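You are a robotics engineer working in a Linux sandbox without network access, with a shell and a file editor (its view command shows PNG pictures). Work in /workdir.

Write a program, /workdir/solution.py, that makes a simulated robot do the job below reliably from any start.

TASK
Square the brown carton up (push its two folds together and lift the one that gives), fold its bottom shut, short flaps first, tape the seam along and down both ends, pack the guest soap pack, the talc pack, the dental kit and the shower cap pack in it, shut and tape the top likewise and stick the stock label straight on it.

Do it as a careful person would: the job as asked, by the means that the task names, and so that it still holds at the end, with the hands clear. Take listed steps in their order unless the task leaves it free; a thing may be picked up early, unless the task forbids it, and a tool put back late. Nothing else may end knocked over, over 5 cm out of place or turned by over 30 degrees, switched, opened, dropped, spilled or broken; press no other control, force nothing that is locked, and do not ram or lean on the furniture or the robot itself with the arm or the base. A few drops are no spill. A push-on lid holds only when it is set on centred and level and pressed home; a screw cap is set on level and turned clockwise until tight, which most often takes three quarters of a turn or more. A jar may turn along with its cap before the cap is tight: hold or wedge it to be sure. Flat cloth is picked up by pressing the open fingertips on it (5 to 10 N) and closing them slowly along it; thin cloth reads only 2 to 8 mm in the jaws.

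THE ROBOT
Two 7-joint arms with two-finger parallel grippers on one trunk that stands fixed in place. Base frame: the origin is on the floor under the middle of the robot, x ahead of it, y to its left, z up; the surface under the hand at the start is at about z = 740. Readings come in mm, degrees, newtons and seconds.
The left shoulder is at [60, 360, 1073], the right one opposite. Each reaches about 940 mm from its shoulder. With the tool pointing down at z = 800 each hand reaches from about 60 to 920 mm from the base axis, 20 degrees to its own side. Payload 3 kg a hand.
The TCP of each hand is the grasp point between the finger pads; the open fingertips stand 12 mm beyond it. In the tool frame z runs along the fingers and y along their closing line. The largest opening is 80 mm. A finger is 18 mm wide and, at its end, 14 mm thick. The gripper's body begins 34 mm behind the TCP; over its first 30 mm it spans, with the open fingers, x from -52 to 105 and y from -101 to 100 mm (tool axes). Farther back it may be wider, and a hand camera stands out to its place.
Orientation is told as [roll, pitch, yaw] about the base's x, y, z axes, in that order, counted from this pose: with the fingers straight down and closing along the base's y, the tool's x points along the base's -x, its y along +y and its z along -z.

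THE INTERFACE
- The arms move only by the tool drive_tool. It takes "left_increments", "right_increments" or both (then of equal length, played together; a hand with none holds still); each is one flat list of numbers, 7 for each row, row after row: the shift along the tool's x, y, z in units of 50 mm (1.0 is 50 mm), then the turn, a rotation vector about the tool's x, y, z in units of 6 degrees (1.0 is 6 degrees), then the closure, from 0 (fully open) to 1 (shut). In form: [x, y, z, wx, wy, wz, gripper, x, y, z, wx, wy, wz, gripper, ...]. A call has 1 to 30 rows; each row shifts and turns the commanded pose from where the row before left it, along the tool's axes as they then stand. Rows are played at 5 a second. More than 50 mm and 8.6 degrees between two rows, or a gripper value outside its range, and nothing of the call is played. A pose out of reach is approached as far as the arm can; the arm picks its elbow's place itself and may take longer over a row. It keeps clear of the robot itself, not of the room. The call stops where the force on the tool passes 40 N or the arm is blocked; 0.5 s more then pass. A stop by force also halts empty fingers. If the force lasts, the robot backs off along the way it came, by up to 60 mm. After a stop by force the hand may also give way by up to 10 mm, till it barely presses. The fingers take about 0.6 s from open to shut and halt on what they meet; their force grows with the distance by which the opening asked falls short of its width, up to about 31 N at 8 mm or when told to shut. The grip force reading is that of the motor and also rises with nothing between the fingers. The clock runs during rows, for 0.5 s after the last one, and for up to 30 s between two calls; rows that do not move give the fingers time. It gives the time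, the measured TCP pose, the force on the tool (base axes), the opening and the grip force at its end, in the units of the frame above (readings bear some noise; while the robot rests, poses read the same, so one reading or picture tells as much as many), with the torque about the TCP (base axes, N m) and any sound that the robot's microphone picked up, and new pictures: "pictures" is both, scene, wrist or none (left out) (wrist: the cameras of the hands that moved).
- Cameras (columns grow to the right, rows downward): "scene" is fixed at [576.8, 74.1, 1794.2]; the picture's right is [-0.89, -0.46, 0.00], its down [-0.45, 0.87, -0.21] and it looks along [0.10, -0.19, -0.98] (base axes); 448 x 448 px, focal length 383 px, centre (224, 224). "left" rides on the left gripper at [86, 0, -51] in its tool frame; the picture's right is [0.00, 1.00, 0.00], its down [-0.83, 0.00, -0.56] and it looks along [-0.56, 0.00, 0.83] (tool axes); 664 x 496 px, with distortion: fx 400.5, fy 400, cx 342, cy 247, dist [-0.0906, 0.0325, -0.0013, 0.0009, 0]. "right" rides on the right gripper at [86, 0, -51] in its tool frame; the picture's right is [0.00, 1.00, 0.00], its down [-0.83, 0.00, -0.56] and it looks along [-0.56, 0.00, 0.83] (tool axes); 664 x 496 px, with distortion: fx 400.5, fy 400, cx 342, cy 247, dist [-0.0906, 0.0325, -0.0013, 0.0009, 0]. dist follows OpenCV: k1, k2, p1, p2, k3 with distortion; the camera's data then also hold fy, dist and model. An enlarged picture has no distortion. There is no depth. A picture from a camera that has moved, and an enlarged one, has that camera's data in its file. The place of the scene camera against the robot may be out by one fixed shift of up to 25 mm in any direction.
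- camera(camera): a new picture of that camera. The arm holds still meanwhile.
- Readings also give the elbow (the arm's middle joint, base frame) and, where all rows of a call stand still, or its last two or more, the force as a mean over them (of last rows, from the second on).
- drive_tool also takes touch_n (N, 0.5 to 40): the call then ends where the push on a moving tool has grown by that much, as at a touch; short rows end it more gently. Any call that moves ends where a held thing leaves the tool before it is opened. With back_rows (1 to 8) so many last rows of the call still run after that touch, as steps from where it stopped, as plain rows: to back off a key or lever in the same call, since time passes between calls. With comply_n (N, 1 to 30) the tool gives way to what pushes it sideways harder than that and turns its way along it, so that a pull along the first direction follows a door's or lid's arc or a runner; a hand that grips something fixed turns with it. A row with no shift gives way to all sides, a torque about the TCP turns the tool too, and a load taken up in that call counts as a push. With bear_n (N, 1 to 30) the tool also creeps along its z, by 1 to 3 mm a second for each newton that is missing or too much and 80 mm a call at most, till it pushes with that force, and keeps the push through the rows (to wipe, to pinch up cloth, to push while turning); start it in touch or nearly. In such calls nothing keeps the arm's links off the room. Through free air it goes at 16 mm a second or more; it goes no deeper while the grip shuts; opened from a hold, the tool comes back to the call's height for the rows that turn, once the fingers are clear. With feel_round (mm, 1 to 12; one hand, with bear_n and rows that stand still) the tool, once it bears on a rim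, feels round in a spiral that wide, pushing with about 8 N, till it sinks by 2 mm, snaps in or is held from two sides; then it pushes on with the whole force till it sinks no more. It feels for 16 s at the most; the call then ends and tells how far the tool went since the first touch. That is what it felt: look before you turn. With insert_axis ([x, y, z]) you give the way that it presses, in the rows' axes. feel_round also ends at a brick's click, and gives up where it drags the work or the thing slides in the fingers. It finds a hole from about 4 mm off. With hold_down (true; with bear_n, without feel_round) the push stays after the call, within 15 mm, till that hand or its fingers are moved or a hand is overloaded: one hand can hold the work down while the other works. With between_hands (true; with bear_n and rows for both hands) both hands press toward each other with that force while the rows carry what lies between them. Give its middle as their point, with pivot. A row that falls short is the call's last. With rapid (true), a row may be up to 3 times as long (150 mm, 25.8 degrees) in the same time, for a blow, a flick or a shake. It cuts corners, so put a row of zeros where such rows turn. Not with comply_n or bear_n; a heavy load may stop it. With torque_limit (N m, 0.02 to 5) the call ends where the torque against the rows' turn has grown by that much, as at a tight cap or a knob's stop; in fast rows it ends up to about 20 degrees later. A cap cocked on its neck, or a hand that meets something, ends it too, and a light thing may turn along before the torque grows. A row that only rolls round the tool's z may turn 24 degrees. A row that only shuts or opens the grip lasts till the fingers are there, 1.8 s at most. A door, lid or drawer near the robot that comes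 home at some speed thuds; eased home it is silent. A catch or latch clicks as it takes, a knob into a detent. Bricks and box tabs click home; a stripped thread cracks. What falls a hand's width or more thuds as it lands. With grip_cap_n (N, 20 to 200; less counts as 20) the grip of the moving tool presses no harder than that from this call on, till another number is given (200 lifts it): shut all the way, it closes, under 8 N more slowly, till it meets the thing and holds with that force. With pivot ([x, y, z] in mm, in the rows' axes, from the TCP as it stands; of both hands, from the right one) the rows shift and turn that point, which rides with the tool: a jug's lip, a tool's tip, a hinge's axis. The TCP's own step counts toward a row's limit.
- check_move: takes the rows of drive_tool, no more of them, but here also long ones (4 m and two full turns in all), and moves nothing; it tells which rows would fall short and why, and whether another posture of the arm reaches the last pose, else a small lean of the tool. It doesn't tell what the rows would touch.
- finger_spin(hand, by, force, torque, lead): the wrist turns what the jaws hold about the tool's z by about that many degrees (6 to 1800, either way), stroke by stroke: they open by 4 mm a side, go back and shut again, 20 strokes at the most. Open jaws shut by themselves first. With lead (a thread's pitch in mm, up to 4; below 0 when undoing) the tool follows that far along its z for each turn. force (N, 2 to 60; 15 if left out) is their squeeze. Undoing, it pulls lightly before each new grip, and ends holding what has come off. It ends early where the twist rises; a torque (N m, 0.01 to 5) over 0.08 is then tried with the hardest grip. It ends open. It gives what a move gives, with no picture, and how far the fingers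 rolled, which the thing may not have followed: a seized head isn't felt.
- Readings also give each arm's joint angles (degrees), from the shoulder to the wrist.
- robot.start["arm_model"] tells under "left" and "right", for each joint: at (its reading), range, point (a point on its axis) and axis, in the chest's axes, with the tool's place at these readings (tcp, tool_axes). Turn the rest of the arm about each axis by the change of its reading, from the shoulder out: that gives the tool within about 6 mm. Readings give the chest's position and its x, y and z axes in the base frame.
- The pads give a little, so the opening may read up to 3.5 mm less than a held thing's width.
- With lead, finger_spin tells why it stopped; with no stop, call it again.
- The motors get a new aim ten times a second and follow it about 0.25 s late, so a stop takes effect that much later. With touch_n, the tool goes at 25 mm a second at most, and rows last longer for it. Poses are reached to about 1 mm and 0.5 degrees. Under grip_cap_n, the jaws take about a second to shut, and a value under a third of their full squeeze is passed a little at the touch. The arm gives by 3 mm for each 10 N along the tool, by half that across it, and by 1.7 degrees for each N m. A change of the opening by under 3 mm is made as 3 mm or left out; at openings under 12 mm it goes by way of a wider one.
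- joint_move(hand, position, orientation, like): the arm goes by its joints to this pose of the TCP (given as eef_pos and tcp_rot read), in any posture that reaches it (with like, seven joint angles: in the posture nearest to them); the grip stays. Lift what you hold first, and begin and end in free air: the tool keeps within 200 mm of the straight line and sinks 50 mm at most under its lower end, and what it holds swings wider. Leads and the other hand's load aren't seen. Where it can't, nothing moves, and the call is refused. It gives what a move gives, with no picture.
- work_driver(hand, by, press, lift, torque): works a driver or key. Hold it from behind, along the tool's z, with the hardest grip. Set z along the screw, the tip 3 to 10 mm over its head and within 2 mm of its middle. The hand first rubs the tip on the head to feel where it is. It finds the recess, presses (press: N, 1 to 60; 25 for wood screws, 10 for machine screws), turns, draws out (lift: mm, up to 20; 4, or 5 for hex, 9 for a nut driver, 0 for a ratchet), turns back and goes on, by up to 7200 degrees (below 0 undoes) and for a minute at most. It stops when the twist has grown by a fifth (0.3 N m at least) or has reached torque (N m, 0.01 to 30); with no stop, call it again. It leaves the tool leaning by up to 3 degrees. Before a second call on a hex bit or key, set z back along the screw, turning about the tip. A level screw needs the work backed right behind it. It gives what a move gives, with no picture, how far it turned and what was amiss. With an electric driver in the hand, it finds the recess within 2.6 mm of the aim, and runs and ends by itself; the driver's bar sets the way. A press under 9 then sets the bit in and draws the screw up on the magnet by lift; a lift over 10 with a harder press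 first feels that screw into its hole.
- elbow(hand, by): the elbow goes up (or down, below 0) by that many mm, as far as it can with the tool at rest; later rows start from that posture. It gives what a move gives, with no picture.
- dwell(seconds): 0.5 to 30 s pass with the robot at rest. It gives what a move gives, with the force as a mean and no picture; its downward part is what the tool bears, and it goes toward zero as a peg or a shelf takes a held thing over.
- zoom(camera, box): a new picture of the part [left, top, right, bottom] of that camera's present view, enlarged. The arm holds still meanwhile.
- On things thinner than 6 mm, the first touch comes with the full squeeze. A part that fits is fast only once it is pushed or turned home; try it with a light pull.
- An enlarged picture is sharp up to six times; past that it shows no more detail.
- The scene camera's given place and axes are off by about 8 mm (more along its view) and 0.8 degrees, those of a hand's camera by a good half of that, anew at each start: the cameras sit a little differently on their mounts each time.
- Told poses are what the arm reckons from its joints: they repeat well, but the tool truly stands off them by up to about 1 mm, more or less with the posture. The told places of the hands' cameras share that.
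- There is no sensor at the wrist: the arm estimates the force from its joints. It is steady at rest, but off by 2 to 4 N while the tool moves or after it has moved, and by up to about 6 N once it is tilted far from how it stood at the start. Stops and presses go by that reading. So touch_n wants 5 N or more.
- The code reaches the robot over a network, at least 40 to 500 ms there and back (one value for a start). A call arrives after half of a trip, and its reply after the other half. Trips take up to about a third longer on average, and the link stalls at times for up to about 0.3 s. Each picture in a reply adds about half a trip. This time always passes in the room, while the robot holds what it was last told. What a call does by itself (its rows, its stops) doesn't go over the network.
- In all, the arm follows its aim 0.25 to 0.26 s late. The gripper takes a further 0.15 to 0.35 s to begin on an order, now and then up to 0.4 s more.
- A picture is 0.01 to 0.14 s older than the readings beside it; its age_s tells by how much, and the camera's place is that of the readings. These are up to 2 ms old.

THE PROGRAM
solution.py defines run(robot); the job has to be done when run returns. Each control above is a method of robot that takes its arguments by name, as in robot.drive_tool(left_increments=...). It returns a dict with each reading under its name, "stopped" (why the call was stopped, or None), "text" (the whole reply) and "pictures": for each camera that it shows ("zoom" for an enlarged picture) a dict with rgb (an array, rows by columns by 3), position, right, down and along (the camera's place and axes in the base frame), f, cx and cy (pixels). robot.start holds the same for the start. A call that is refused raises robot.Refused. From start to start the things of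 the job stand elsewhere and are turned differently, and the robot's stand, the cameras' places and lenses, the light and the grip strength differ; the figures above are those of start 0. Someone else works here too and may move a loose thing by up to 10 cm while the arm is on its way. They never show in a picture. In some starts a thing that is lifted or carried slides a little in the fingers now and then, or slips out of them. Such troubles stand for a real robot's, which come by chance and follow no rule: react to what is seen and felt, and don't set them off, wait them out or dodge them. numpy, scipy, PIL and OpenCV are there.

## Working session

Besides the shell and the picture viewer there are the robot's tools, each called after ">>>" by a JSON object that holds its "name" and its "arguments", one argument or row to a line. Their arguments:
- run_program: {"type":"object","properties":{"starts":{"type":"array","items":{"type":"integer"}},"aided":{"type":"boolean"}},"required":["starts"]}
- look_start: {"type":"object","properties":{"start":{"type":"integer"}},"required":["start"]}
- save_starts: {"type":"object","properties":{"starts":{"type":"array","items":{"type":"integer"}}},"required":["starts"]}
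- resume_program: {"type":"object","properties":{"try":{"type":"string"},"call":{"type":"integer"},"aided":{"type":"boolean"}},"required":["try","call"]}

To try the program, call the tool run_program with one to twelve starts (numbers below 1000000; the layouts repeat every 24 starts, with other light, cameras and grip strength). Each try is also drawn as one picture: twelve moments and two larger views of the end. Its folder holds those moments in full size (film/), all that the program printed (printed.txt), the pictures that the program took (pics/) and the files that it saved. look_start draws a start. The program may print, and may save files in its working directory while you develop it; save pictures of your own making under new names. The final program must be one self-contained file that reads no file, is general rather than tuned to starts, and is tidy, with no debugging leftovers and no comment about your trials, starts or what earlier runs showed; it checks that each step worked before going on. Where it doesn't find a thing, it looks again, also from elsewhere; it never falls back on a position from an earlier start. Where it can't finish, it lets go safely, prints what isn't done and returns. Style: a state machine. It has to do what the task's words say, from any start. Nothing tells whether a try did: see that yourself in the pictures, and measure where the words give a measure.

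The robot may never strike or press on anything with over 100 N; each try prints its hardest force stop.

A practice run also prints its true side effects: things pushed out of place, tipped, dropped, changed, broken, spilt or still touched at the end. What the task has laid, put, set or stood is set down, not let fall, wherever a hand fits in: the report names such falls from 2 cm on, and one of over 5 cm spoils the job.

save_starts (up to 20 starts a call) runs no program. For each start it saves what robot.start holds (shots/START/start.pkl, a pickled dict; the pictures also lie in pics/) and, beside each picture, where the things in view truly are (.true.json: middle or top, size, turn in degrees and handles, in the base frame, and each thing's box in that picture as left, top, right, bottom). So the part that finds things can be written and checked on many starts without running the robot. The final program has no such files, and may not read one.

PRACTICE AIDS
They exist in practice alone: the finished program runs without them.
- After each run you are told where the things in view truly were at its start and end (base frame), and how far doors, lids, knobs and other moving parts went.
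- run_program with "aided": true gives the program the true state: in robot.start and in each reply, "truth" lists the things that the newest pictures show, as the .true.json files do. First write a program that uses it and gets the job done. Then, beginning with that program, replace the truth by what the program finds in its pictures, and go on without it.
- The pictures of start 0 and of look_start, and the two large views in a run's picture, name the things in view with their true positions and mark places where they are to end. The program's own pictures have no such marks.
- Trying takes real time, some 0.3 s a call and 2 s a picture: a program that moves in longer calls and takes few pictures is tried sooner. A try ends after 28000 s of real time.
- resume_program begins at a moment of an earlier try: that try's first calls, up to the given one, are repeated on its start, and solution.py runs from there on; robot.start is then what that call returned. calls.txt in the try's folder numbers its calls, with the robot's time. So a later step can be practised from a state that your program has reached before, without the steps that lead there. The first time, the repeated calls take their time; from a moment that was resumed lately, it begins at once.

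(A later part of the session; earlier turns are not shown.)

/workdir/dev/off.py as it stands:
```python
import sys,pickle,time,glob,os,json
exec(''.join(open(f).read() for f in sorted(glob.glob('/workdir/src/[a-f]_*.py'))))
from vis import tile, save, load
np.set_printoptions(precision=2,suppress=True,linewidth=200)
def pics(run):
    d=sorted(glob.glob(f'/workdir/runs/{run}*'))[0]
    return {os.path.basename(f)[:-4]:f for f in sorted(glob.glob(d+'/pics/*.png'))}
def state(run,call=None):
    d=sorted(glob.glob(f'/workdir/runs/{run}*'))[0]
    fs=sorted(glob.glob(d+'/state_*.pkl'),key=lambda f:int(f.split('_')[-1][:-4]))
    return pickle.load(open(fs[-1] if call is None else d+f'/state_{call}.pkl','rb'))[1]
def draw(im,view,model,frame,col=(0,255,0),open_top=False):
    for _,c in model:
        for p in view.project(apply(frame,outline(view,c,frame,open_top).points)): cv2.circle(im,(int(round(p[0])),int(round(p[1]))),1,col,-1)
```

```bash
cd /workdir; sed -n 889,1290p solution.py
```

```text
        """A clear grip on the gun, and the frame as near to place as may be in which this grip can lay it down."""
        options = []
        for lean, twist, short in grid((0, 4, 8, 13, -13), (0, 180), (0, -45, 45)):
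            grip, goal = gun_grasp(lean, twist), place @ pose([0, 0, 0], turn(EZ, short))
            if self.right_hand_room(self.gun @ grip, 56, carton) > 3 and right_arm_reaches(goal @ grip):
                strain = max(lack(-10, stretch(frame @ grip, "right")) for frame in (self.gun, goal))
                options.append((abs(lean) + twist + 10 * abs(short) + strain, grip, goal))
        return cheapest(options)

    def turning_over(self, place, carton):
        """For a gun that lies upside down: the ways of the hand that raise it, swing it over and lay it down there."""
        options = []
        for lean, twist, short in grid((6, 33, 60), (0, 180), (0, -45, 45, -90, 90)):
            goal = place @ pose([0, 0, 0], turn(EZ, short))
            up = [self.gun @ rearing(angle, 17.5, lean, twist) for angle in range(0, 61, 5)]
            down = [goal @ rearing(angle, -17.5, 66 - lean, twist + 180) for angle in range(60, -1, -5)]
            over = [raised(up[-1], 45), raised(down[0], 45), down[0]]
            if min(self.right_hand_room(T, 56, carton) for T in up[::4] + over + down[::4]) > 3:
                options.append((abs(short) + abs(lean - 33) + gap(*over[:2])[1], up, over, down))
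        return cheapest(options)

    def raking(self, points, carton):
        """A clear pose of the right hand with its fingertips at one of these points, and that point."""
        options = []
        poses = grid((0, 12, 24, 36), (0, 15, 30, 40), range(0, 360, 45))
        for point, (forward, leftward, twist) in itertools.product(points, poses):
            T = tip_pose(point, turn(EY, -forward) @ turn(EX, leftward) @ turn(EZ, twist) @ DOWN, [0, 0, 12.5])
            if (clear := self.right_hand_room(T, 0, carton, girth=70)) > 0:
                options.append((10 * lack(clear, 20) + forward + leftward, T, point))
        return cheapest(options)


# ---------------------------------------------------------------- the job

def lookout(x, y, z, pitch, yaw):
    return pose([x, y, z], turn(EZ, yaw) @ turn(EY, pitch) @ DOWN)


LOOKOUTS = [{"left": lookout(480, 120, 1130, 8, 0), "right": lookout(480, -480, 1130, 8, 0)},
            {"left": lookout(560, 260, 1100, 0, -90), "right": lookout(560, -620, 1100, 0, 90)},
            {"left": lookout(760, 160, 1080, -8, -90), "right": lookout(760, -440, 1080, -8, 90)},
            {"left": lookout(480, 300, 1130, 8, 0), "right": lookout(620, -600, 1100, 0, 0)},
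            {"left": lookout(620, 0, 1100, 0, 0), "right": lookout(400, -560, 1080, 8, 0)}]
SURE = {"pack": 0.55, "tape gun": 0.55, "label feeder": 0.55, "carton": 0.35, "label": 0.55, "handle": 0.3,
        "side plate": 0.25}
# For each pack: its place across the open carton, the hand's roll there, and the height on which it comes to lie.
PACKING = {"talc pack": (48, 28, 20), "guest soap pack": (-12, -5, 11),
           "shower cap pack": (-4, 0, 40), "dental kit": (-2, 0, 67)}
QUARTER_TURN = pose([0, 0, 0], turn(EZ, -90))
LABEL_HAND = axes([cos(42), 0, -sin(42)], EY)
LABEL_HEIGHT = 75
LABEL_LINE = 36
STEPS = ["square the carton", "shut and tape the bottom", *(f"pack the {name}" for name in PACKS),
         "shut and tape the top", "stick the label on"]
# Where to go on after a state has failed and the hands have let go. Any other state begins again.
AFTER_TROUBLE = {state: check for check, states in {
    "size_up": ("square", "set_walls"), "check_standing": ("stand_up",), "check_short_flaps": ("fold_short",),
    "check_place": ("turn_carton", "shove", "fold_long"), "check_flip": ("flip",), "check_splay": ("splay",),
    "check_gun": ("take_gun", "tape", "fetch_gun", "rake_gun", "turn_gun_over"), "check_pack": ("pack",),
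    "check_label": ("take_label", "lay_label", "smooth_label")}.items() for state in states}
MOST_VISITS = collections.defaultdict(lambda: 6, clear_space=20, pack=12, check_pack=12, check_place=12, check_gun=14,
                                      recover=10)


def flap_point(hand, half, hinge, angle, radius, offset):
    """A point beside the flap on this hand's side: angle is inward from upright, offset is off the outer face."""
    return np.array([0, SIDE[hand] * (half - radius * sin(angle) + offset * cos(angle)),
                     hinge + radius * cos(angle) + offset * sin(angle)])


def backstop(lean, bite, height):
    """The left hand with its fingertips at the flat carton's left fold."""
    return tip_pose([0, 109 - bite, 1.5 + 18 * sin(lean) + height], inward("left", lean, EY), [-9, 0, 12.5])


class Job:
    """The state machine. A state does or checks one step, and returns the name of the next state."""

    def __init__(self, robot):
        self.robot, self.arms = robot, Arms(robot)
        self.table = self.carton = self.gun_place = self.grip = self.failed = None
        self.shape, self.wall_angle, self.squeeze = "flat", 0, 29
        self.bottom_up = self.across = True
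        self.lifted = self.tape_ran = self.smoothed = False
        self.held = {}
        self.moves = 0
        self.to_do = list(STEPS)

    def run(self, state="survey"):
        visits = collections.Counter()
        while state != "done":
            visits[state, len(self.to_do)] += 1
            if visits[state, len(self.to_do)] > MOST_VISITS[state]:
                state = "give_up"
            try:
                state = getattr(self, state)()
            except (Trouble, self.robot.Refused) as trouble:
                print(f"Trouble in {state}: {trouble}")
                self.failed = self.failed if state == "recover" else state
                state = "recover"

    def tick(self, step):
        self.to_do = [other for other in self.to_do if other != step]

    # ------------------------------------------------------------ when a step fails

    def let_go(self, hand):
        """Sets down what the hand holds, opens it and draws it back into free air."""
        arms = self.arms
        arms.aim = {each: arms.at(each) if each == hand else arms.aim[each] for each in HANDS}
        if self.lifted:
            self.lifted = False
            arms.go({each: raised(arms.aim[each], -110) for each in HANDS}, step=5, touch_n=8)
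        if hand in self.held and arms.opening(hand) > 12:
            arms.travel({hand: raised(arms.aim[hand], max(110, TABLE + 240 - arms.aim[hand][2, 3]))}, step=15)
            self.cross_over(hand, raised(self.held[hand], 40))
            self.set_down(hand, self.held[hand])
        self.held.pop(hand, None)
        arms.jaws(min(80, arms.opening(hand) + 12), hand)
        arms.travel({hand: arms.aim[hand] @ pose(-20 * EZ)}, step=8)
        self.rise(hand)

    def recover(self):
        self.let_go("right")
        self.let_go("left")
        return AFTER_TROUBLE.get(self.failed, self.failed)

    def give_up(self):
        for hand in reversed(HANDS):
            with contextlib.suppress(Trouble, self.robot.Refused):
                self.let_go(hand)
        print("Not done:", "; ".join(self.to_do))
        return "done"

    # ------------------------------------------------------------ moves that several steps share

    @property
    def rim(self):
        return 179 if self.bottom_up else 105

    def side_hinges(self, across):
        """How far from the middle, and how high, the upper flaps on the left and right are hinged."""
        return (112, self.rim - 6) if across else (77, self.rim - 2)

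    def carton_box(self):
        if self.shape == "flat":
            return self.carton, (-127, 127), (-260, 110), (-50, 11)
        if self.across:
            return open_carton_box(self.carton)
        return self.carton, (-114, 114), (-79, 79), (-50, self.rim + 45)

    def both(self, function, *arguments):
        """Goals for both hands in the carton's frame: function(hand, *values) for each set of values."""
        return {hand: [self.carton @ function(hand, *values) for values in arguments] for hand in HANDS}

    def between_hands(self):
        """How hard the hands press on what lies between them."""
        return (self.arms.force("left") - self.arms.force("right")) @ self.carton[:3, 1] / 2

    def rise(self, *hands):
        aim = self.arms.aim
        self.arms.travel({hand: raised(aim[hand], lack(aim[hand][2, 3], TABLE + 290)) for hand in hands})

    def make_way(self):
        """Takes the right arm aside, so that the left one can reach over the carton."""
        self.arms.travel({"right": self.carton @ pose([0, -330, 316], inward("right", 0, -EY))})
        self.arms.settle("right", 70)

    def cross_over(self, hand, goal, **options):
        """Takes a hand to a goal by way of a height at which it clears all that stands on the table."""
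        height = TABLE + (135 if self.shape == "flat" else 235 if hand == "left" else 280)
        start = self.arms.aim[hand]
        vias = [raised(T, lack(T[2, 3], height)) for T in (start, goal)]
        upright = distance(start[None, :3, 3], goal) < 30 and gap(start, goal)[1] < 15
        self.arms.travel({hand: goal if upright else vias + [goal]}, **options)

    def pick(self, hand, grasp, opening, width, name, shut_to=0):
        """Comes down on a thing of this width and shuts the fingers on it."""
        arms = self.arms
        arms.go({hand: raised(grasp, 40)}, step=25, jaws=opening, rest=1)
        if arms.go({hand: grasp}, step=8, touch_n=12):
            raise Trouble(f"the fingers met something beside the {name}")
        arms.jaws(shut_to, hand)
        if abs(arms.opening(hand) + 1.5 - width) > 10:
            raise Trouble(f"the {name} is not in the fingers")
        self.held[hand] = grasp

    def set_down(self, hand, goal):
        arms = self.arms
        arms.go({hand: raised(goal, 22)}, step=20)
        arms.go({hand: raised(goal, -4)}, step=4, touch_n=7)
        arms.jaws(50 if hand == "right" else min(80, arms.opening(hand) + 10.5), hand)
        del self.held[hand]
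        arms.travel({hand: raised(goal, 60)}, step=20)

    # ------------------------------------------------------------ looking

    def search(self, kind, finder, views, *hands):
        """Finds a thing in these views, or else in views that these hands take from other places."""
        for poses in LOOKOUTS + [None]:
            *found, score = finder(views)
            if score > SURE[kind]:
                return found
            if poses is None:
                raise Trouble(f"the {kind} is not to be found")
            self.rise(*hands)
            self.arms.travel({hand: poses[hand] for hand in hands}, jaws=80)
            views = self.arms.look(*hands)

    def survey(self):
        """Sets the cameras right, finds the table's edges and all things on it, and chooses the places for the work."""
        arms = self.arms
        pictures = {hand: [] for hand in HANDS}
        for poses in LOOKOUTS[:2]:
            arms.travel(poses, jaws=80)
            for hand in HANDS:
                pictures[hand].append(arms.picture(hand))

        def views_of(*hands):
            return [arms.view(hand, picture) for hand in hands for picture in pictures[hand]]

        def find(kind, finder, *details):
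            return self.search(kind, lambda others: finder(others, table.front, *details), views, *HANDS)

        for hand in HANDS:
            arms.mount[hand], arms.table_tone[hand] = find_mount(pictures[hand]), 0.0
            arms.table_tone[hand] = find_table_tone(views_of(hand))
        views = views_of(*HANDS)
        front = 280 + find_table_edge(views, np.array([280, -650, TABLE]), EX, 950)
        left_end = 600 - find_table_edge(views, np.array([front + 20, 600, TABLE]), -EY, 300)
        table = self.table = Table(front, left_end)
        self.carton, = find("carton", find_flat_carton)
        table.gun = self.gun_place = find("tape gun", find_gun)[0]
        table.feeder, = find("label feeder", find_feeder)
        table.packs = {name: tuple(find("pack", find_pack, name)) for name in PACKS}
        models = [(FLAT_CARTON, self.carton), (GUN, table.gun)]
        models += [(pack_model(name, size), frame) for name, (frame, size) in table.packs.items()]
        for hand in HANDS:
            arms.mount[hand] = arms.mount[hand] @ find_squint(sightings(views_of(hand), models))
        table.choose_places(self.carton)
        return "clear_space"

    def watch_carton(self):
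        """Brings the hands to where their cameras see the carton from its two sides, and takes their pictures."""
        def hand_at(hand):
            middle = -75 if self.shape == "flat" else 0
            return pose([0, middle + SIDE[hand] * 206, 316], inward(hand, 11, SIDE[hand] * EY))

        self.arms.travel(self.both(hand_at, ()), jaws=80)
        self.arms.settle("left", 50)
        return self.arms.look(*HANDS)

    def fit_carton(self, views):
        """The carton's frame, the angle of its walls and the score, in the shapes that it can have now."""
        if self.shape in ("open", "shut"):
            models = {90: [(["card"], block(*((157, 227) if self.across else (227, 157)), self.rim))]}
        else:
            models = {angle: tube_model(angle) for angle in ([0] if self.shape == "flat" else WALL_ANGLES)}
        fits = []
        for (angle, model), (reach, swing, doubt) in itertools.product(models.items(), ((18, 8, 0), (120, 24, 0.05))):
            frame, score = fit(views, model, [self.carton], reach, swing, self.shape == "open")
            fits.append((frame, angle, score - doubt))
        return max(fits, key=lambda found: found[-1])

    def find_carton(self):
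        """Measures where the carton is, and returns the left and the right camera's view of it."""
        for _ in range(3):
            views = self.watch_carton()
            frame, self.wall_angle = self.search("carton", self.fit_carton, views, *HANDS)
            moved, self.carton = gap(frame, self.carton)[0], frame
            if moved < 30:
                break
        return views

    def flap_edges(self, views, low, high):
        """How plainly the flaps on the left and right both show their free edges at an angle in this range."""
        half, hinge = self.side_hinges(self.across)
        edge = Edges([[(-60, 0, 0), (60, 0, 0)]])
        strengths = []
        for hand, view in zip(HANDS, views):
            middles = np.array([flap_point(hand, half, hinge, angle, 74, 0) for angle in range(low, high + 1, 2)])
            step, _ = view.steps(apply(self.carton, middles[:, None] + edge.points), self.carton[:3, 0], 3)
            strengths.append(np.median(np.linalg.norm(step, axis=-1), axis=1).max())
        return min(strengths)

    def shows(self, views, colour, xs, ys, height):
        """The share of a level patch in the carton's frame that shows this colour."""
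        points = grid(np.linspace(*xs, 30), np.linspace(*ys, 30), [height])
        return colour_share(views, apply(self.carton, points), colour)

    # ------------------------------------------------------------ packs

    def approach_pack(self, name, plan):
        """Brings the left hand over a pack and looks at it from there, till it lies where plan() took it to be."""
        arms, table = self.arms, self.table

        def find(views):
            for view in views:
                view.hide(apply(table.feeder, grid((-60, 0), (-42, 42), [LABEL_HEIGHT])))
            return find_pack(views, table.front, name, frame)

        for _ in range(4):
            frame, size = table.packs[name]
            steps = plan()
            if steps is None:
                return None
            hover = raised(frame @ steps[0], 110)
            self.cross_over("left", hover, jaws=80)
            seen, lying = self.search("pack", find, arms.look("left"), "left")
            half_turns = round(wrap(yaw_of(seen) - yaw_of(frame)) / 180)
            seen = seen @ pose([0, 0, 0], turn(EZ, 180 * half_turns))
            table.packs[name] = seen, lying
            if lying == size and max(gap(seen, frame)) < 10:
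                if gap(arms.aim["left"], hover)[0] > 60:
                    self.cross_over("left", hover)
                return steps
        raise Trouble(f"the {name} does not lie still")

    def take_pack(self, name, grasp, opening):
        frame, size = self.table.packs[name]
        self.pick("left", frame @ grasp, opening, size[1], name)

    def park(self, name):
        """Carries a pack to a free place, if it can be grasped. Tells whether it could."""
        table = self.table
        steps = self.approach_pack(name, lambda: table.parking(name, self.carton_box()))
        if steps:
            grasp, opening, place = steps
            self.take_pack(name, grasp, opening)
            self.cross_over("left", raised(place @ grasp, 40))
            self.set_down("left", place @ grasp)
            table.packs[name] = place, table.packs[name][1]
        return bool(steps)

    def slide(self, name):
        """Draws a pack into the open with the fingertips on its top, if there is a way. Tells whether there is."""
        arms, table = self.arms, self.table
        steps = self.approach_pack(name, lambda: table.sliding(name, self.carton_box()))
        if steps:
            frame, size = table.packs[name]
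            press, shift = frame @ steps[0], steps[1]
            arms.go({"left": raised(press, 15)}, step=25, jaws=4)
            depth = arms.press("left", lambda depth: raised(press, -depth), -EZ, 7, 3, -4, 8)
            arms.go({"left": shifted(raised(press, -depth), shift)}, step=8, rest=1)
            arms.travel({"left": shifted(raised(press, 60), shift)}, step=20)
            table.packs[name] = shifted(frame, shift), size
        return bool(steps)

    def move_a_pack(self, names):
        """Moves one of these packs toward a better place. Tells whether any could be moved."""
        self.moves += 1
        return self.moves < 18 and (any(map(self.park, names)) or any(map(self.slide, names)))

    def clear_space(self):
        """Moves the packs that lie in the way of the work, or where they will be hard to take."""
        table = self.table
        names = [name for name in PACKS if not table.well_placed(name)]
        names.sort(key=lambda name: table.packs[name][0][0, 3])
        return "clear_space" if names and self.move_a_pack(names) else "drag"

    def pack(self):
        arms, table = self.arms, self.table
        name = next(iter(table.packs))
        self.make_way()

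        def plan():
            grasps = table.grasps(name, table.packs[name][0], self.carton_box(), [PACKING_PITCH])
            return grasps[0][1:] if grasps else None

        steps = self.approach_pack(name, plan)
        if steps is None:
            if not self.move_a_pack([name]):
                raise Trouble(f"the {name} cannot be grasped")
            return "pack"
        self.take_pack(name, *steps)
        across, roll, floor = PACKING[name]
        height = table.packs[name][1][2]
        goal = self.carton @ pose([8, across, floor + height - 2], turn(EX, roll) @ pitched(PACKING_PITCH))
        self.cross_over("left", shifted(goal, (0, -across / 2, TABLE + 215 - goal[2, 3])))
        arms.go({"left": raised(goal, 50)}, step=25)
        self.set_down("left", goal)
        arms.travel({"left": shifted(goal, (0, -across / 2, TABLE + 235 - goal[2, 3]))})
        return "check_pack"

    def check_pack(self):
        packs = self.table.packs
        name = next(iter(packs))
        views = self.find_carton()
        if self.shows(views, PACKS[name][0], (-68, 68), (-100, 100), PACKING[name][2] + 20) > 0.025:
            del packs[name]
            self.tick(f"pack the {name}")
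        return "pack" if packs else "fold_short"

    # ------------------------------------------------------------ squaring the carton

    def drag(self):
        """Slides the flat carton to where both hands have room at its folds; small circles let it turn easily."""
        arms, goal = self.arms, self.table.squaring_place
        self.find_carton()
        length, angle = gap(self.carton, goal)
        if length < 12 and angle < 4:
            return "square"
```

```bash
cd /workdir; ls dev | tr '\n' ' '; echo; cat dev/mk.py; echo ------; cat dev/r104.py; echo ------; cat dev/mk104.py; echo; sed -n 150,215p runs/106_start126/calls.txt | tr '\n' ';'; echo; echo; sed -n 170,235p runs/106_start127/calls.txt | tr '\n' ';'
```

```text
base0.py d2.py d3.py d4.py d5.py d6.py dbg.py drops.py dry.py ds.py e1.py e10.py e11.py e12.py e13.py e14.py e15.py e16.py e17.py e18.py e19.py e2.py e20.py e21.py e22.py e23.py e24.py e25.py e26.py e27.py e28.py e29.py e3.py e30.py e31.py e32.py e33.py e4.py e5.py e6.py e7.py e8.py e9.py final_a.py final_b.py gun.py harness.py k1.py k2.py k3.py kin.py last.py lay.py lib.py m1.png m2.png m3.png mk.py mk.sh mk104.py mont.py mounts.pkl mw.py off.py oh.py ortho.py p.sh pick.py proof.py pv.py r104.py r_000_left.png r_000_right.png r_000_scene.png r_001_right.png r_002_zoom.png r_003_right.png r_003_zoom.png r_004_right.png r_005_right.png r_006_right.png r_008_right.png r_011_right.png r_012_left.png r_013_left.png r_014_left.png r_017_left.png r_018_right.png r_018_scene.png r_019_left.png r_020_left.png rd.py rips.py rips2.py src_w10 src_w11 src_w14 src_w15 src_w16a src_w8 steps.py t.py t1.py t_col.py t_find.py t_geo.py t_m3.py t_m4.py t_mount.py t_mount2.py t_plan.py t_show.py t_sv.py tf.py tg.py tg2.py tgh.py tl.py tp.py tq.py tsv.py tw.py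 tx.py vis.py w.py w2.py w3.py w4.py x.py x1.py x2.py x3.py x_drop.py x_gun.py x_mid.py 
# usage: mk.py [from=RUN:CALL] [stop=state] [n=count] [v=a,b] [final=1] | mk.py final
import sys,glob,base64
src=''.join(open(f).read() for f in sorted(glob.glob('/workdir/src/*.py')))
if sys.argv[1:]!=['final']:
    o=dict(a.split('=') for a in sys.argv[1:]); saved=''
    if 'from' in o:
        r,c=o['from'].split(':'); saved=base64.b64encode(open(sorted(glob.glob(f'/workdir/runs/{r}*/state_{c}.pkl'))[0],'rb').read()).decode()
    src+=open('/workdir/dev/harness.py').read()+f"\nLOUD={int(o.get('loud',0))}\nSAVED={saved!r}\nSTOP={o.get('stop')!r}\nCOUNT=[{o.get('n',999)}]\nV.update({o.get('v','').split(',')!r})\nFINAL={int(o.get('final',1))}\nSPLIT.update({o.get('split','').split(',')!r})\nEVERY[0]={o.get('every',1)}\n"
    if 'extra' in o: src+=open('/workdir/dev/'+o['extra']).read()
compile(src,'s','exec'); open('/workdir/solution.py','w').write(src)
------
from off import *
class Fake:
    Refused=RuntimeError
    def __init__(s,d):
        s.start=pickle.load(open(glob.glob('/workdir/shots/*/start.pkl')[0],'rb'))
def rebuild(run):
    P=pics(run); job=Job(Fake(run)); arms=job.arms
    q=[load(P[k]) for k in list(P) if not k.startswith('000')][:4]
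    arms.travel=lambda *a,**k:None
    arms.picture=lambda hand:q.pop(0)
    job.survey(); return job,P
if __name__=='__main__':
    job,P=rebuild('098_start104'); t=job.table; arms=job.arms
    print('front',t.front,'work',t.work_place[:2,3],yaw_of(t.work_place),'gun',t.gun[:2,3],yaw_of(t.gun))
    V=lambda k:arms.view(k.split('_')[1],load(P[k]))
    for k in ('204_right','208_right','211_right','214_right','216_right','242_right','268_right','356_right'):
        f,u,s=find_gun([V(k)],t.front); print(k,f[:2,3],yaw_of(f),u,s)
    job.shape='open'; job.across=False; job.carton=t.work_place
    views=[V(k) for k in ('219_left','220_right','223_left','224_right','226_left','227_right','229_left','230_right')]
    spots = grid(np.arange(t.front, t.front + 520, 8), np.arange(-900, 200, 8), [0])
    roll = find_roll(views, spots + np.outer(np.arange(15, 250, 8) + TABLE, EZ)[:, None]); print(roll)
    T,=t.raking(roll+20*EZ,job.carton_box()); print(T, stretch(T,'right'), stretch(raised(T,TABLE-10-roll[2]),'right'))
    pickle.dump(job.__dict__|{'robot':None,'arms':(arms.mount,arms.table_tone)},open('j104.pkl','wb')) if 0 else 0
------
from r104 import *
job,P=rebuild('098_start104'); t=job.table; arms=job.arms
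V=lambda k:arms.view(k.split('_')[1],load(P[k]))
job.shape='open'; job.across=False; job.carton=t.work_place; t.flat_way=[]
job.carton=job.fit_carton([V('160_left'),V('161_right')])[0]; print(job.carton[:2,3],yaw_of(job.carton))
t.gun=find_gun([V('181_right')],t.front,t.gun)[0]
steps=t.fetching(t.gun,job.carton_box()); job.grip=shifted(steps[0],9.5*EX); print(job.grip)
job.tick("square the carton")
t.packs={n:tuple(find_pack([V('226_left'),V('223_left')],t.front,n)[:2]) for n in PACKS}
print({n:p[0][:2,3] for n,p in t.packs.items()})
def dump(name,n):
    d={k:v for k,v in job.__dict__.items() if k not in ('robot','arms','table')}
    st=dict(job=d,table=t.__dict__,arms={k:v for k,v in arms.__dict__.items() if k in ('mount','table_tone','width')},n=n)
    pickle.dump((name,st),open(f'/workdir/runs/098_start104/state_{n}.pkl','wb'))
job.held={'right':t.gun@steps[0]}; arms.width={'left':38,'right':0}; dump('mid',158)
v=View(load(P['194_right']),arms.mount['right'],arms.table_tone['right'],22)
j=json.load(open(P['194_right'][:-4]+'.json')); tool=pose(j['position'],np.column_stack([j[k] for k in('right','down','along')]))@inverse(pose(CAMERA_AT,CAMERA_AXES.T))
print('long slide',find_long_slide(v,tool@inverse(job.grip)))
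job.held={}; arms.width={'left':80,'right':80}; t.gun,t.gun_upturned,_=find_gun([V('216_right')],t.front); dump('rake_gun',180)

150 342.1 s camera;151 343.3 s drive_tool;152 346.6 s drive_tool;153 346.7 s camera;154 347.9 s drive_tool;155 350.2 s drive_tool;156 350.3 s camera;157 351.5 s drive_tool;158 354.7 s drive_tool;159 354.8 s camera;160 356.0 s drive_tool;161 358.0 s drive_tool;162 358.0 s camera;163 359.2 s drive_tool;164 362.7 s drive_tool;165 362.8 s camera;166 362.9 s camera;167 366.4 s drive_tool;168 366.5 s camera;169 366.6 s camera;170 369.8 s drive_tool;171 369.8 s camera;172 369.9 s camera;173 372.3 s drive_tool;174 372.4 s camera;175 372.5 s camera;176 381.4 s drive_tool;177 384.6 s drive_tool;178 385.4 s drive_tool;179 386.7 s drive_tool;180 388.1 s drive_tool;181 389.5 s drive_tool;182 390.8 s drive_tool;183 392.2 s drive_tool;184 394.4 s drive_tool;185 397.3 s drive_tool;186 397.4 s camera;187 398.9 s drive_tool;188 401.8 s drive_tool;189 401.9 s camera;190 403.1 s drive_tool;191 406.2 s drive_tool;192 406.3 s camera;193 407.4 s drive_tool;194 409.7 s drive_tool;195 409.8 s camera;196 411.0 s drive_tool;197 414.2 s drive_tool;198 414.2 s camera;199 415.5 s drive_tool;200 417.6 s drive_tool;201 417.6 s camera;202 418.8 s drive_tool;203 422.1 s drive_tool;204 422.2 s camera;205 422.3 s camera;206 425.9 s drive_tool;207 426.0 s camera;208 426.1 s camera;209 429.4 s drive_tool;210 429.4 s camera;211 429.6 s camera;212 431.9 s drive_tool;213 432.0 s camera;214 432.1 s camera;215 443.9 s drive_tool;

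170 389.7 s drive_tool;171 389.9 s camera;172 390.2 s camera;173 393.6 s drive_tool;174 393.8 s camera;175 394.0 s camera;176 397.2 s drive_tool;177 397.3 s camera;178 397.5 s camera;179 405.8 s drive_tool;180 408.8 s drive_tool;181 409.6 s drive_tool;182 411.1 s drive_tool;183 412.5 s drive_tool;184 413.9 s drive_tool;185 415.4 s drive_tool;186 416.8 s drive_tool;187 418.6 s drive_tool;188 421.0 s drive_tool;189 421.1 s camera;190 422.6 s drive_tool;191 424.5 s drive_tool;192 424.6 s camera;193 425.9 s drive_tool;194 429.1 s drive_tool;195 429.2 s camera;196 430.5 s drive_tool;197 433.0 s drive_tool;198 433.1 s camera;199 434.4 s drive_tool;200 437.6 s drive_tool;201 437.8 s camera;202 439.2 s drive_tool;203 441.2 s drive_tool;204 441.4 s camera;205 442.8 s drive_tool;206 446.8 s drive_tool;207 446.9 s camera;208 447.2 s camera;209 450.9 s drive_tool;210 451.1 s camera;211 451.3 s camera;212 454.6 s drive_tool;213 454.7 s camera;214 454.9 s camera;215 457.4 s drive_tool;216 457.5 s camera;217 457.8 s camera;218 462.9 s drive_tool;219 464.4 s drive_tool;220 465.4 s drive_tool;221 466.6 s drive_tool;222 468.1 s drive_tool;223 469.1 s drive_tool;224 472.7 s drive_tool;225 472.9 s camera;226 475.1 s drive_tool;227 477.0 s drive_tool;228 477.1 s camera;229 478.6 s drive_tool;230 481.9 s drive_tool;231 482.0 s camera;232 483.4 s drive_tool;233 485.6 s drive_tool;234 485.8 s camera;235 487.1 s drive_tool;
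```

```bash
cd /workdir; cat dev/off.py | head -40; cat dev/mont.py; cat dev/harness.py; sed -n 105,150p runs/106_start126/calls.txt | tr '\n' ';'; echo; ls runs/106_start126/pics | grep png | sed -n 15,70p | tr '\n' ' '; echo; sed -n 115,170p runs/106_start127/calls.txt | tr '\n' ';'; echo; ls runs/106_start127/pics | grep png | sed -n 20,80p | tr '\n' ' '; ls runs/106_start126 runs/106_start126/film
```

```text
import sys,pickle,time,glob,os,json
exec(''.join(open(f).read() for f in sorted(glob.glob('/workdir/src/[a-f]_*.py'))))
from vis import tile, save, load
np.set_printoptions(precision=2,suppress=True,linewidth=200)
def pics(run):
    d=sorted(glob.glob(f'/workdir/runs/{run}*'))[0]
    return {os.path.basename(f)[:-4]:f for f in sorted(glob.glob(d+'/pics/*.png'))}
def state(run,call=None):
    d=sorted(glob.glob(f'/workdir/runs/{run}*'))[0]
    fs=sorted(glob.glob(d+'/state_*.pkl'),key=lambda f:int(f.split('_')[-1][:-4]))
    return pickle.load(open(fs[-1] if call is None else d+f'/state_{call}.pkl','rb'))[1]
def draw(im,view,model,frame,col=(0,255,0),open_top=False):
    for _,c in model:
        for p in view.project(apply(frame,outline(view,c,frame,open_top).points)): cv2.circle(im,(int(round(p[0])),int(round(p[1]))),1,col,-1)
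import sys, numpy as np
from PIL import Image, ImageDraw
def mont(files, out, cols, scale=1.0):
    ims=[Image.open(f).convert('RGB') for f in files]
    w=max(i.width for i in ims); h=max(i.height for i in ims)
    w2,h2=int(w*scale),int(h*scale)
    rows=(len(ims)+cols-1)//cols
    M=Image.new('RGB',(w2*cols,h2*rows))
    for k,(im,f) in enumerate(zip(ims,files)):
        im=im.resize((int(im.width*scale),int(im.height*scale)),Image.LANCZOS)
        ImageDraw.Draw(im).text((3,3),'/'.join(f.split('/')[-3:]),fill=(255,255,0))
        M.paste(im,((k%cols)*w2,(k//cols)*h2))
    M.save(out)
if __name__=='__main__':
    mont(sys.argv[4:],sys.argv[1],int(sys.argv[2]),float(sys.argv[3]))

# ======== dev harness
import pickle, base64, time, traceback
np.set_printoptions(precision=1, suppress=True, linewidth=220)
import builtins
def print(*a,**k):
    with open('log.txt','a') as f: builtins.print(*a,**k,file=f)
    if LOUD or (a and str(a[0]).startswith(('TROUBLE','END','Traceback','Not done','STOP','RETRY','Trouble','The label','The gun'))): builtins.print(*[str(x)[:400] for x in a],**k)
LOG=[]
class Counting:
    def __init__(self, robot, n):
        self._r=robot; self.n=n; self.start=robot.start; self.Refused=robot.Refused; self.truth={}; self.note(robot.start)
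    def note(self,r):
        for t in r.get('truth',[]) or []: self.truth[t['name']]=t
        if r.get('truth'): self.last=r['truth']
    def __getattr__(self,k):
        f=getattr(self._r,k)
        def g(**kw):
            self.n+=1; r=f(**kw); self.note(r); LOG.append((self.n,CUR[0],k,kw,{a:b for a,b in r.items() if a not in ('pictures','truth')})); return r
        return g
V=set(); CUR=['']
_go=Arms.go
def _vgo(self,goals,*a,**o):
    try: return _go(self,goals,*a,**o)
    finally:
        extra=[l for l in self.now['text'].split('\n') if not l.startswith(('time_s','left_','right_','chest','left joints','right joints','stops so far','hardest press','heard'))]
        if (CUR[0] and CUR[0] in V) or 'all' in V or (extra and 'touch_n' not in o):
            s=f'\n    #{self.robot.n}'
            for h in goals: s+=f" {h[0].upper()} p={self.at(h)[:3,3].round()} e={self.at(h)[:3,3]-self.aim[h][:3,3]} F={self.force(h)} o={self.opening(h)}"
            print(s,self.heard[:60],' / '.join(extra)[:260],end='')
SPLIT=set(); EVERY=[1]
def _sgo(self,goals,*a,**o):
    n=max(len(g) if isinstance(g,list) else 1 for g in goals.values())
    if not CUR[0] or CUR[0] not in SPLIT or n<3: return _vgo(self,goals,*a,**o)
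    for k in range(0,n,EVERY[0]):
        part={h:(g[k:k+EVERY[0]] or g[-1:]) if isinstance(g,list) else g for h,g in goals.items()}
        r=_vgo(self,part,*a,**{**o,'rest':2,'pictures':'scene'}); print('        ',flaps(self.robot))
        if r: return r
    return False
Arms.go=_sgo
_fit=fit
FITS=[]
def fit(views,model,guesses,*a,**o):
    r=_fit(views,model,guesses,*a,**o); FITS.append(r)
    if 'fit' in V and CUR[0]!='survey' and r[0] is not None: print(f'    fit {model[0][0][0]} {r[0][:2,3]} {yaw_of(r[0]):.1f} s={r[1]:.2f} moved {gap(r[0],guesses[0])[0]:.1f}')
    return r
def true_carton(robot):
    T={t['name']:t for t in getattr(robot,'last',[])}; c=T.get('brown carton')
    if not c: return None
    W=[T[k]['now'] for k in ('brown carton back wall',) if k in T] or [180-T[k]['now'] for k in ('brown carton left wall','brown carton right wall') if k in T] or [90]
    if c.get('tilt',0)<45: return on_table(*c['centre'][:2],c['yaw']+90)
    sg=1 if c['centre'][2]>830 else -1
    a=c['yaw']+sg*90+sg*(W[0]-90)*-1
    return on_table(c['centre'][0]+77*cos(a),c['centre'][1]+77*sin(a),c['yaw'])
def flaps(robot):
    T={t['name'].replace('brown carton ',''):t for t in getattr(robot,'last',[])}; s=''
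    N={''.join(w[0] for w in n.split()):t['now'] for n,t in T.items() if 'now' in t}
    s='W=%g '%(N.get('lw') or N.get('rw') or 180-N.get('bw',180))
    for e in 'bt': s+=e.upper()+'['+' '.join('%.0f'%N[k+e+'f'] if k+e+'f' in N else '.' for k in 'lrfb')+'] '
    C=true_carton(robot)
    if C is not None:
        s+=f"t{T['brown carton'].get('tilt')}"
        for n in PACKS:
            if n in T and np.linalg.norm(np.array(T[n]['centre'][:2])-C[:2,3])<110:
                s+=f" {n[:3]}={apply(inverse(C),T[n]['centre']).round().astype(int).tolist()}t{T[n].get('tilt')}"
    return s
CS=[0]
_fic=Job.fit_carton
def _vfic(self,views):
    k=len(FITS); r=_fic(self,views); CS[0]=r[-1]
    print('  fits',' '.join('%.2f'%f[1] for f in FITS[k:]),end='')
    return r
Job.fit_carton=_vfic
for _n in ('flap_edges','shows','between_hands','cut_tape'):
    def _w(self,*a,_f=getattr(Job,_n),_n=_n):
        r=_f(self,*a); print(f' {_n}={r:.3f}',end=''); return r
    setattr(Job,_n,_w)
_fp=find_pack
def find_pack(views,front,name,*known):
    r=_fp(views,front,name,*known)
    if CUR[0]!='survey' and r[0] is not None: print(f'  pack {name[:4]} {r[0][:2,3].round()} {yaw_of(r[0]):.0f} {r[1]} s={r[2]:.2f}',end='')
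    return r
_fg=find_gun
def find_gun(views,front,*known):
    r=_fg(views,front,*known)
    if CUR[0]!='survey' and r[0] is not None: print(f'  gun {r[0][:2,3].round()} {yaw_of(r[0]):.0f}{"U"*r[1]} s={r[2]:.2f}',end='')
    return r
_cs=colour_share
def colour_share(views,points,*colours):
    r=_cs(views,points,*colours)
    if CUR[0]=='take_label' and 'white' in colours: print(f' bed={r:.2f}',end='')
    return r
_fc=Job.find_carton
def _vfc(self,*a,**o):
    try: return _fc(self,*a,**o)
    finally:
        C=true_carton(self.robot); e='' if C is None else f'e={self.carton[:2,3]-C[:2,3]} {wrap(yaw_of(self.carton)-yaw_of(C),90):.1f}'
        print(f'  C {self.carton[:2,3].round()} {yaw_of(self.carton):.0f} s={CS[0]:.2f} a={self.wall_angle} {e} {flaps(self.robot)}')
Job.find_carton=_vfc
def cmp(job):
    T=job.robot.truth; tb=job.table; s=f'    front {tb.front} left {tb.left_end} Q {tb.squaring_place[:2,3]} W {tb.work_place[:2,3]} {yaw_of(tb.work_place):.0f};'
    for n,f,dy,per in [('brown carton',job.carton,90,180),('blue tape gun',tb.gun,0,360),('stock label',tb.feeder,90,180)]+[(n,p[0],0,180) for n,p in tb.packs.items()]:
        if n in T: s+=f" {n[:6]} {f[:2,3]-T[n]['centre'][:2]} {wrap(yaw_of(f)-T[n]['yaw']-dy,per):.1f}"
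    print(s)
def state_of(job):
    d={k:v for k,v in job.__dict__.items() if k not in ('robot','arms','table')}
    return dict(job=d,table=job.table.__dict__ if job.table else None,arms={k:v for k,v in job.arms.__dict__.items() if k not in ('robot','now')},n=job.robot.n)
class Stop(BaseException): pass
STATES=[k for k in 'shove survey clear_space drag square set_walls stand_up fold_short turn_carton fold_long take_gun tape fetch_gun rake_gun turn_gun_over flip splay pack smooth_label take_label lay_label check_tape recover give_up size_up check_standing check_short_flaps check_place check_flip check_splay check_pack check_gun check_label'.split() if hasattr(Job,k)]
def wrap_state(name):
    f=getattr(Job,name)
    def g(self):
        if COUNT[0]<=0 or name==STOP: print('STOP at',name,self.robot.n); pickle.dump((name,state_of(self)),open(f'state_{self.robot.n}.pkl','wb')); raise Stop
        COUNT[0]-=1; CUR[0]=name
        pickle.dump((name,state_of(self)),open(f'state_{self.robot.n}.pkl','wb'))
        print(f"[{name} {self.robot.n}]",end='')
        r=f(self)
        if name=='survey': cmp(self)
        return r
    setattr(Job,name,g)
for k in STATES: wrap_state(k)
def run(robot):
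    if SAVED:
        name,st=pickle.loads(base64.b64decode(SAVED)); job=Job(Counting(robot,st['n'])); job.__dict__.update(st['job']); job.arms.__dict__.update(st['arms'])
        if st['table']: job.table=Table(0,0); job.table.__dict__.update(st['table'])
        name={'label':'take_label'}.get(name,name)
        if job.gun_place is None: job.gun_place=job.table.gun
        if job.table.packing_place is None: job.table.packing_place=on_table(*job.table.work_place[:2,3],0)
        for h in HANDS:
            if gap(job.arms.at(h),job.arms.aim[h])[0]>20: print('AIM RESET',h); job.arms.aim[h]=job.arms.at(h)
    else: name='survey'; job=Job(Counting(robot,0))
    try: job.run(name)
    except Stop: pass
    except Trouble as e: print('TROUBLE',e,[f'{f.name}:{f.lineno}' for f in traceback.extract_tb(e.__traceback__)][2:])
    except Exception: print(traceback.format_exc()[-900:])
    pickle.dump(({a:b for a,b in robot.start.items() if a not in ('pictures','truth')},LOG),open('log.pkl','wb'))
    print('END',job.robot.n,job.arms.now['time_s'])
    if FINAL: job.robot.camera(camera='scene'); print(flaps(job.robot))

_fr=find_roll
def find_roll(views,front):
    r=_fr(views,front); print(' roll',r,end=''); return r

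_fs=find_slip
def find_slip(view,gun):
    r=_fs(view,gun); print(f' slip {Rotation.from_matrix(r[0][:3,:3]).as_rotvec(degrees=True)[1]:.1f} roller {apply(r[0],ROLLER)-ROLLER} s={r[1]:.2f}',end=''); return r
def true_gun(job):
    g=job.robot.truth.get('blue tape gun'); G=job.arms.at('right')@inverse(job.grip)
    if g: print(f" true c{apply(inverse(G),g['centre']).round()} h{apply(inverse(G),g['handles'][0]).round()}",end='')
_mg=Job.measure_grip
def _vmg(self):
    try: return _mg(self)
    finally: true_gun(self)
Job.measure_grip=_vmg
_fsl=find_slide
def find_slide(view,gun):
    r=_fsl(view,gun); print(f' slide {r[0]:.1f}/{r[1]:.2f}',end=''); return r
105 267.6 s drive_tool;106 269.6 s drive_tool;107 272.7 s drive_tool;108 274.9 s drive_tool;109 275.8 s drive_tool;110 277.3 s drive_tool;111 278.3 s drive_tool;112 279.2 s drive_tool;113 280.4 s drive_tool;114 281.6 s drive_tool;115 285.6 s drive_tool;116 285.6 s camera;117 286.9 s drive_tool;118 289.1 s drive_tool;119 291.2 s drive_tool;120 293.1 s drive_tool;121 294.6 s drive_tool;122 296.4 s drive_tool;123 298.0 s drive_tool;124 304.6 s drive_tool;125 305.8 s drive_tool;126 307.7 s drive_tool;127 307.8 s camera;128 309.2 s drive_tool;129 310.8 s drive_tool;130 312.0 s drive_tool;131 313.1 s drive_tool;132 314.3 s drive_tool;133 315.5 s drive_tool;134 316.6 s drive_tool;135 317.8 s drive_tool;136 318.9 s drive_tool;137 321.9 s drive_tool;138 323.1 s drive_tool;139 325.1 s drive_tool;140 326.7 s drive_tool;141 328.1 s drive_tool;142 329.1 s drive_tool;143 331.1 s drive_tool;144 332.5 s drive_tool;145 333.6 s drive_tool;146 338.8 s drive_tool;147 338.9 s camera;148 340.1 s drive_tool;149 342.1 s drive_tool;150 342.1 s camera;
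087_right.png 100_left.png 101_right.png 111_left.png 112_right.png 124_left.png 125_right.png 145_right.png 157_right.png 179_right.png 182_right.png 185_right.png 189_right.png 192_right.png 195_right.png 198_left.png 199_right.png 201_left.png 202_right.png 205_left.png 206_right.png 208_left.png 209_right.png 221_right.png 224_right.png 227_right.png 230_right.png 234_right.png 237_right.png 240_left.png 241_right.png 243_left.png 244_right.png 246_left.png 247_right.png 249_left.png 250_right.png 260_right.png 263_right.png 267_right.png 270_right.png 273_right.png 276_right.png 279_left.png 280_right.png 282_left.png 283_right.png 285_left.png 286_right.png 289_left.png 290_right.png 299_right.png 303_right.png 306_right.png 309_right.png 312_right.png 
115 286.6 s drive_tool;116 289.3 s drive_tool;117 291.5 s drive_tool;118 293.1 s drive_tool;119 295.1 s drive_tool;120 298.4 s drive_tool;121 300.6 s drive_tool;122 301.6 s drive_tool;123 303.2 s drive_tool;124 304.2 s drive_tool;125 305.7 s drive_tool;126 307.0 s drive_tool;127 308.2 s drive_tool;128 312.2 s drive_tool;129 312.3 s camera;130 313.9 s drive_tool;131 316.1 s drive_tool;132 318.3 s drive_tool;133 320.1 s drive_tool;134 321.8 s drive_tool;135 323.6 s drive_tool;136 325.2 s drive_tool;137 331.9 s drive_tool;138 333.1 s drive_tool;139 334.9 s drive_tool;140 335.1 s camera;141 338.0 s drive_tool;142 345.2 s drive_tool;143 346.9 s drive_tool;144 348.4 s drive_tool;145 350.3 s drive_tool;146 352.2 s drive_tool;147 353.6 s drive_tool;148 354.8 s drive_tool;149 359.5 s drive_tool;150 359.6 s camera;151 361.1 s drive_tool;152 363.3 s drive_tool;153 363.4 s camera;154 364.7 s drive_tool;155 368.0 s drive_tool;156 368.1 s camera;157 369.4 s drive_tool;158 371.6 s drive_tool;159 371.8 s camera;160 373.1 s drive_tool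;161 376.4 s drive_tool;162 376.5 s camera;163 377.9 s drive_tool;164 380.1 s drive_tool;165 380.2 s camera;166 381.5 s drive_tool;167 385.5 s drive_tool;168 385.6 s camera;169 386.0 s camera;170 389.7 s drive_tool;
127_right.png 138_left.png 139_right.png 160_right.png 172_right.png 183_right.png 186_right.png 189_right.png 193_right.png 196_right.png 199_right.png 202_left.png 203_right.png 206_left.png 207_right.png 209_left.png 210_right.png 212_left.png 213_right.png 225_right.png 228_right.png 231_right.png 235_right.png 238_right.png 241_right.png 244_left.png 245_right.png 247_left.png 248_right.png 250_left.png 251_right.png 254_left.png 255_right.png 263_right.png 266_right.png 270_right.png 273_right.png 276_right.png 279_right.png 282_left.png 283_right.png 285_left.png 286_right.png 288_left.png 289_right.png 292_left.png 293_right.png 301_right.png 304_right.png 307_right.png 311_right.png 314_right.png 317_right.png 320_left.png 321_right.png 323_left.png 324_right.png 326_left.png 327_right.png 329_left.png 330_right.png runs/106_start126:
calls.txt
film
film.png
pics
printed.txt
solution.py

runs/106_start126/film:
00_0s.png
01_32s.png
02_63s.png
03_88s.png
04_116s.png
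05_162s.png
06_236s.png
07_296s.png
08_370s.png
09_468s.png
10_610s.png
11_721s.png
```

```bash
cd /workdir; A=runs/106_start126/pics; python3 dev/mont.py dev/m1.png 3 0.7 $A/157_right.png $A/179_right.png $A/182_right.png $A/198_left.png $A/199_right.png $A/202_right.png $A/205_left.png $A/208_left.png $A/209_right.png; B=runs/106_start127/pics; python3 dev/mont.py dev/m2.png 3 0.7 $B/172_right.png $B/183_right.png $B/186_right.png $B/203_right.png $B/207_right.png $B/213_right.png $B/225_right.png $B/228_right.png $B/431_right.png
```

```text
(no output)
```

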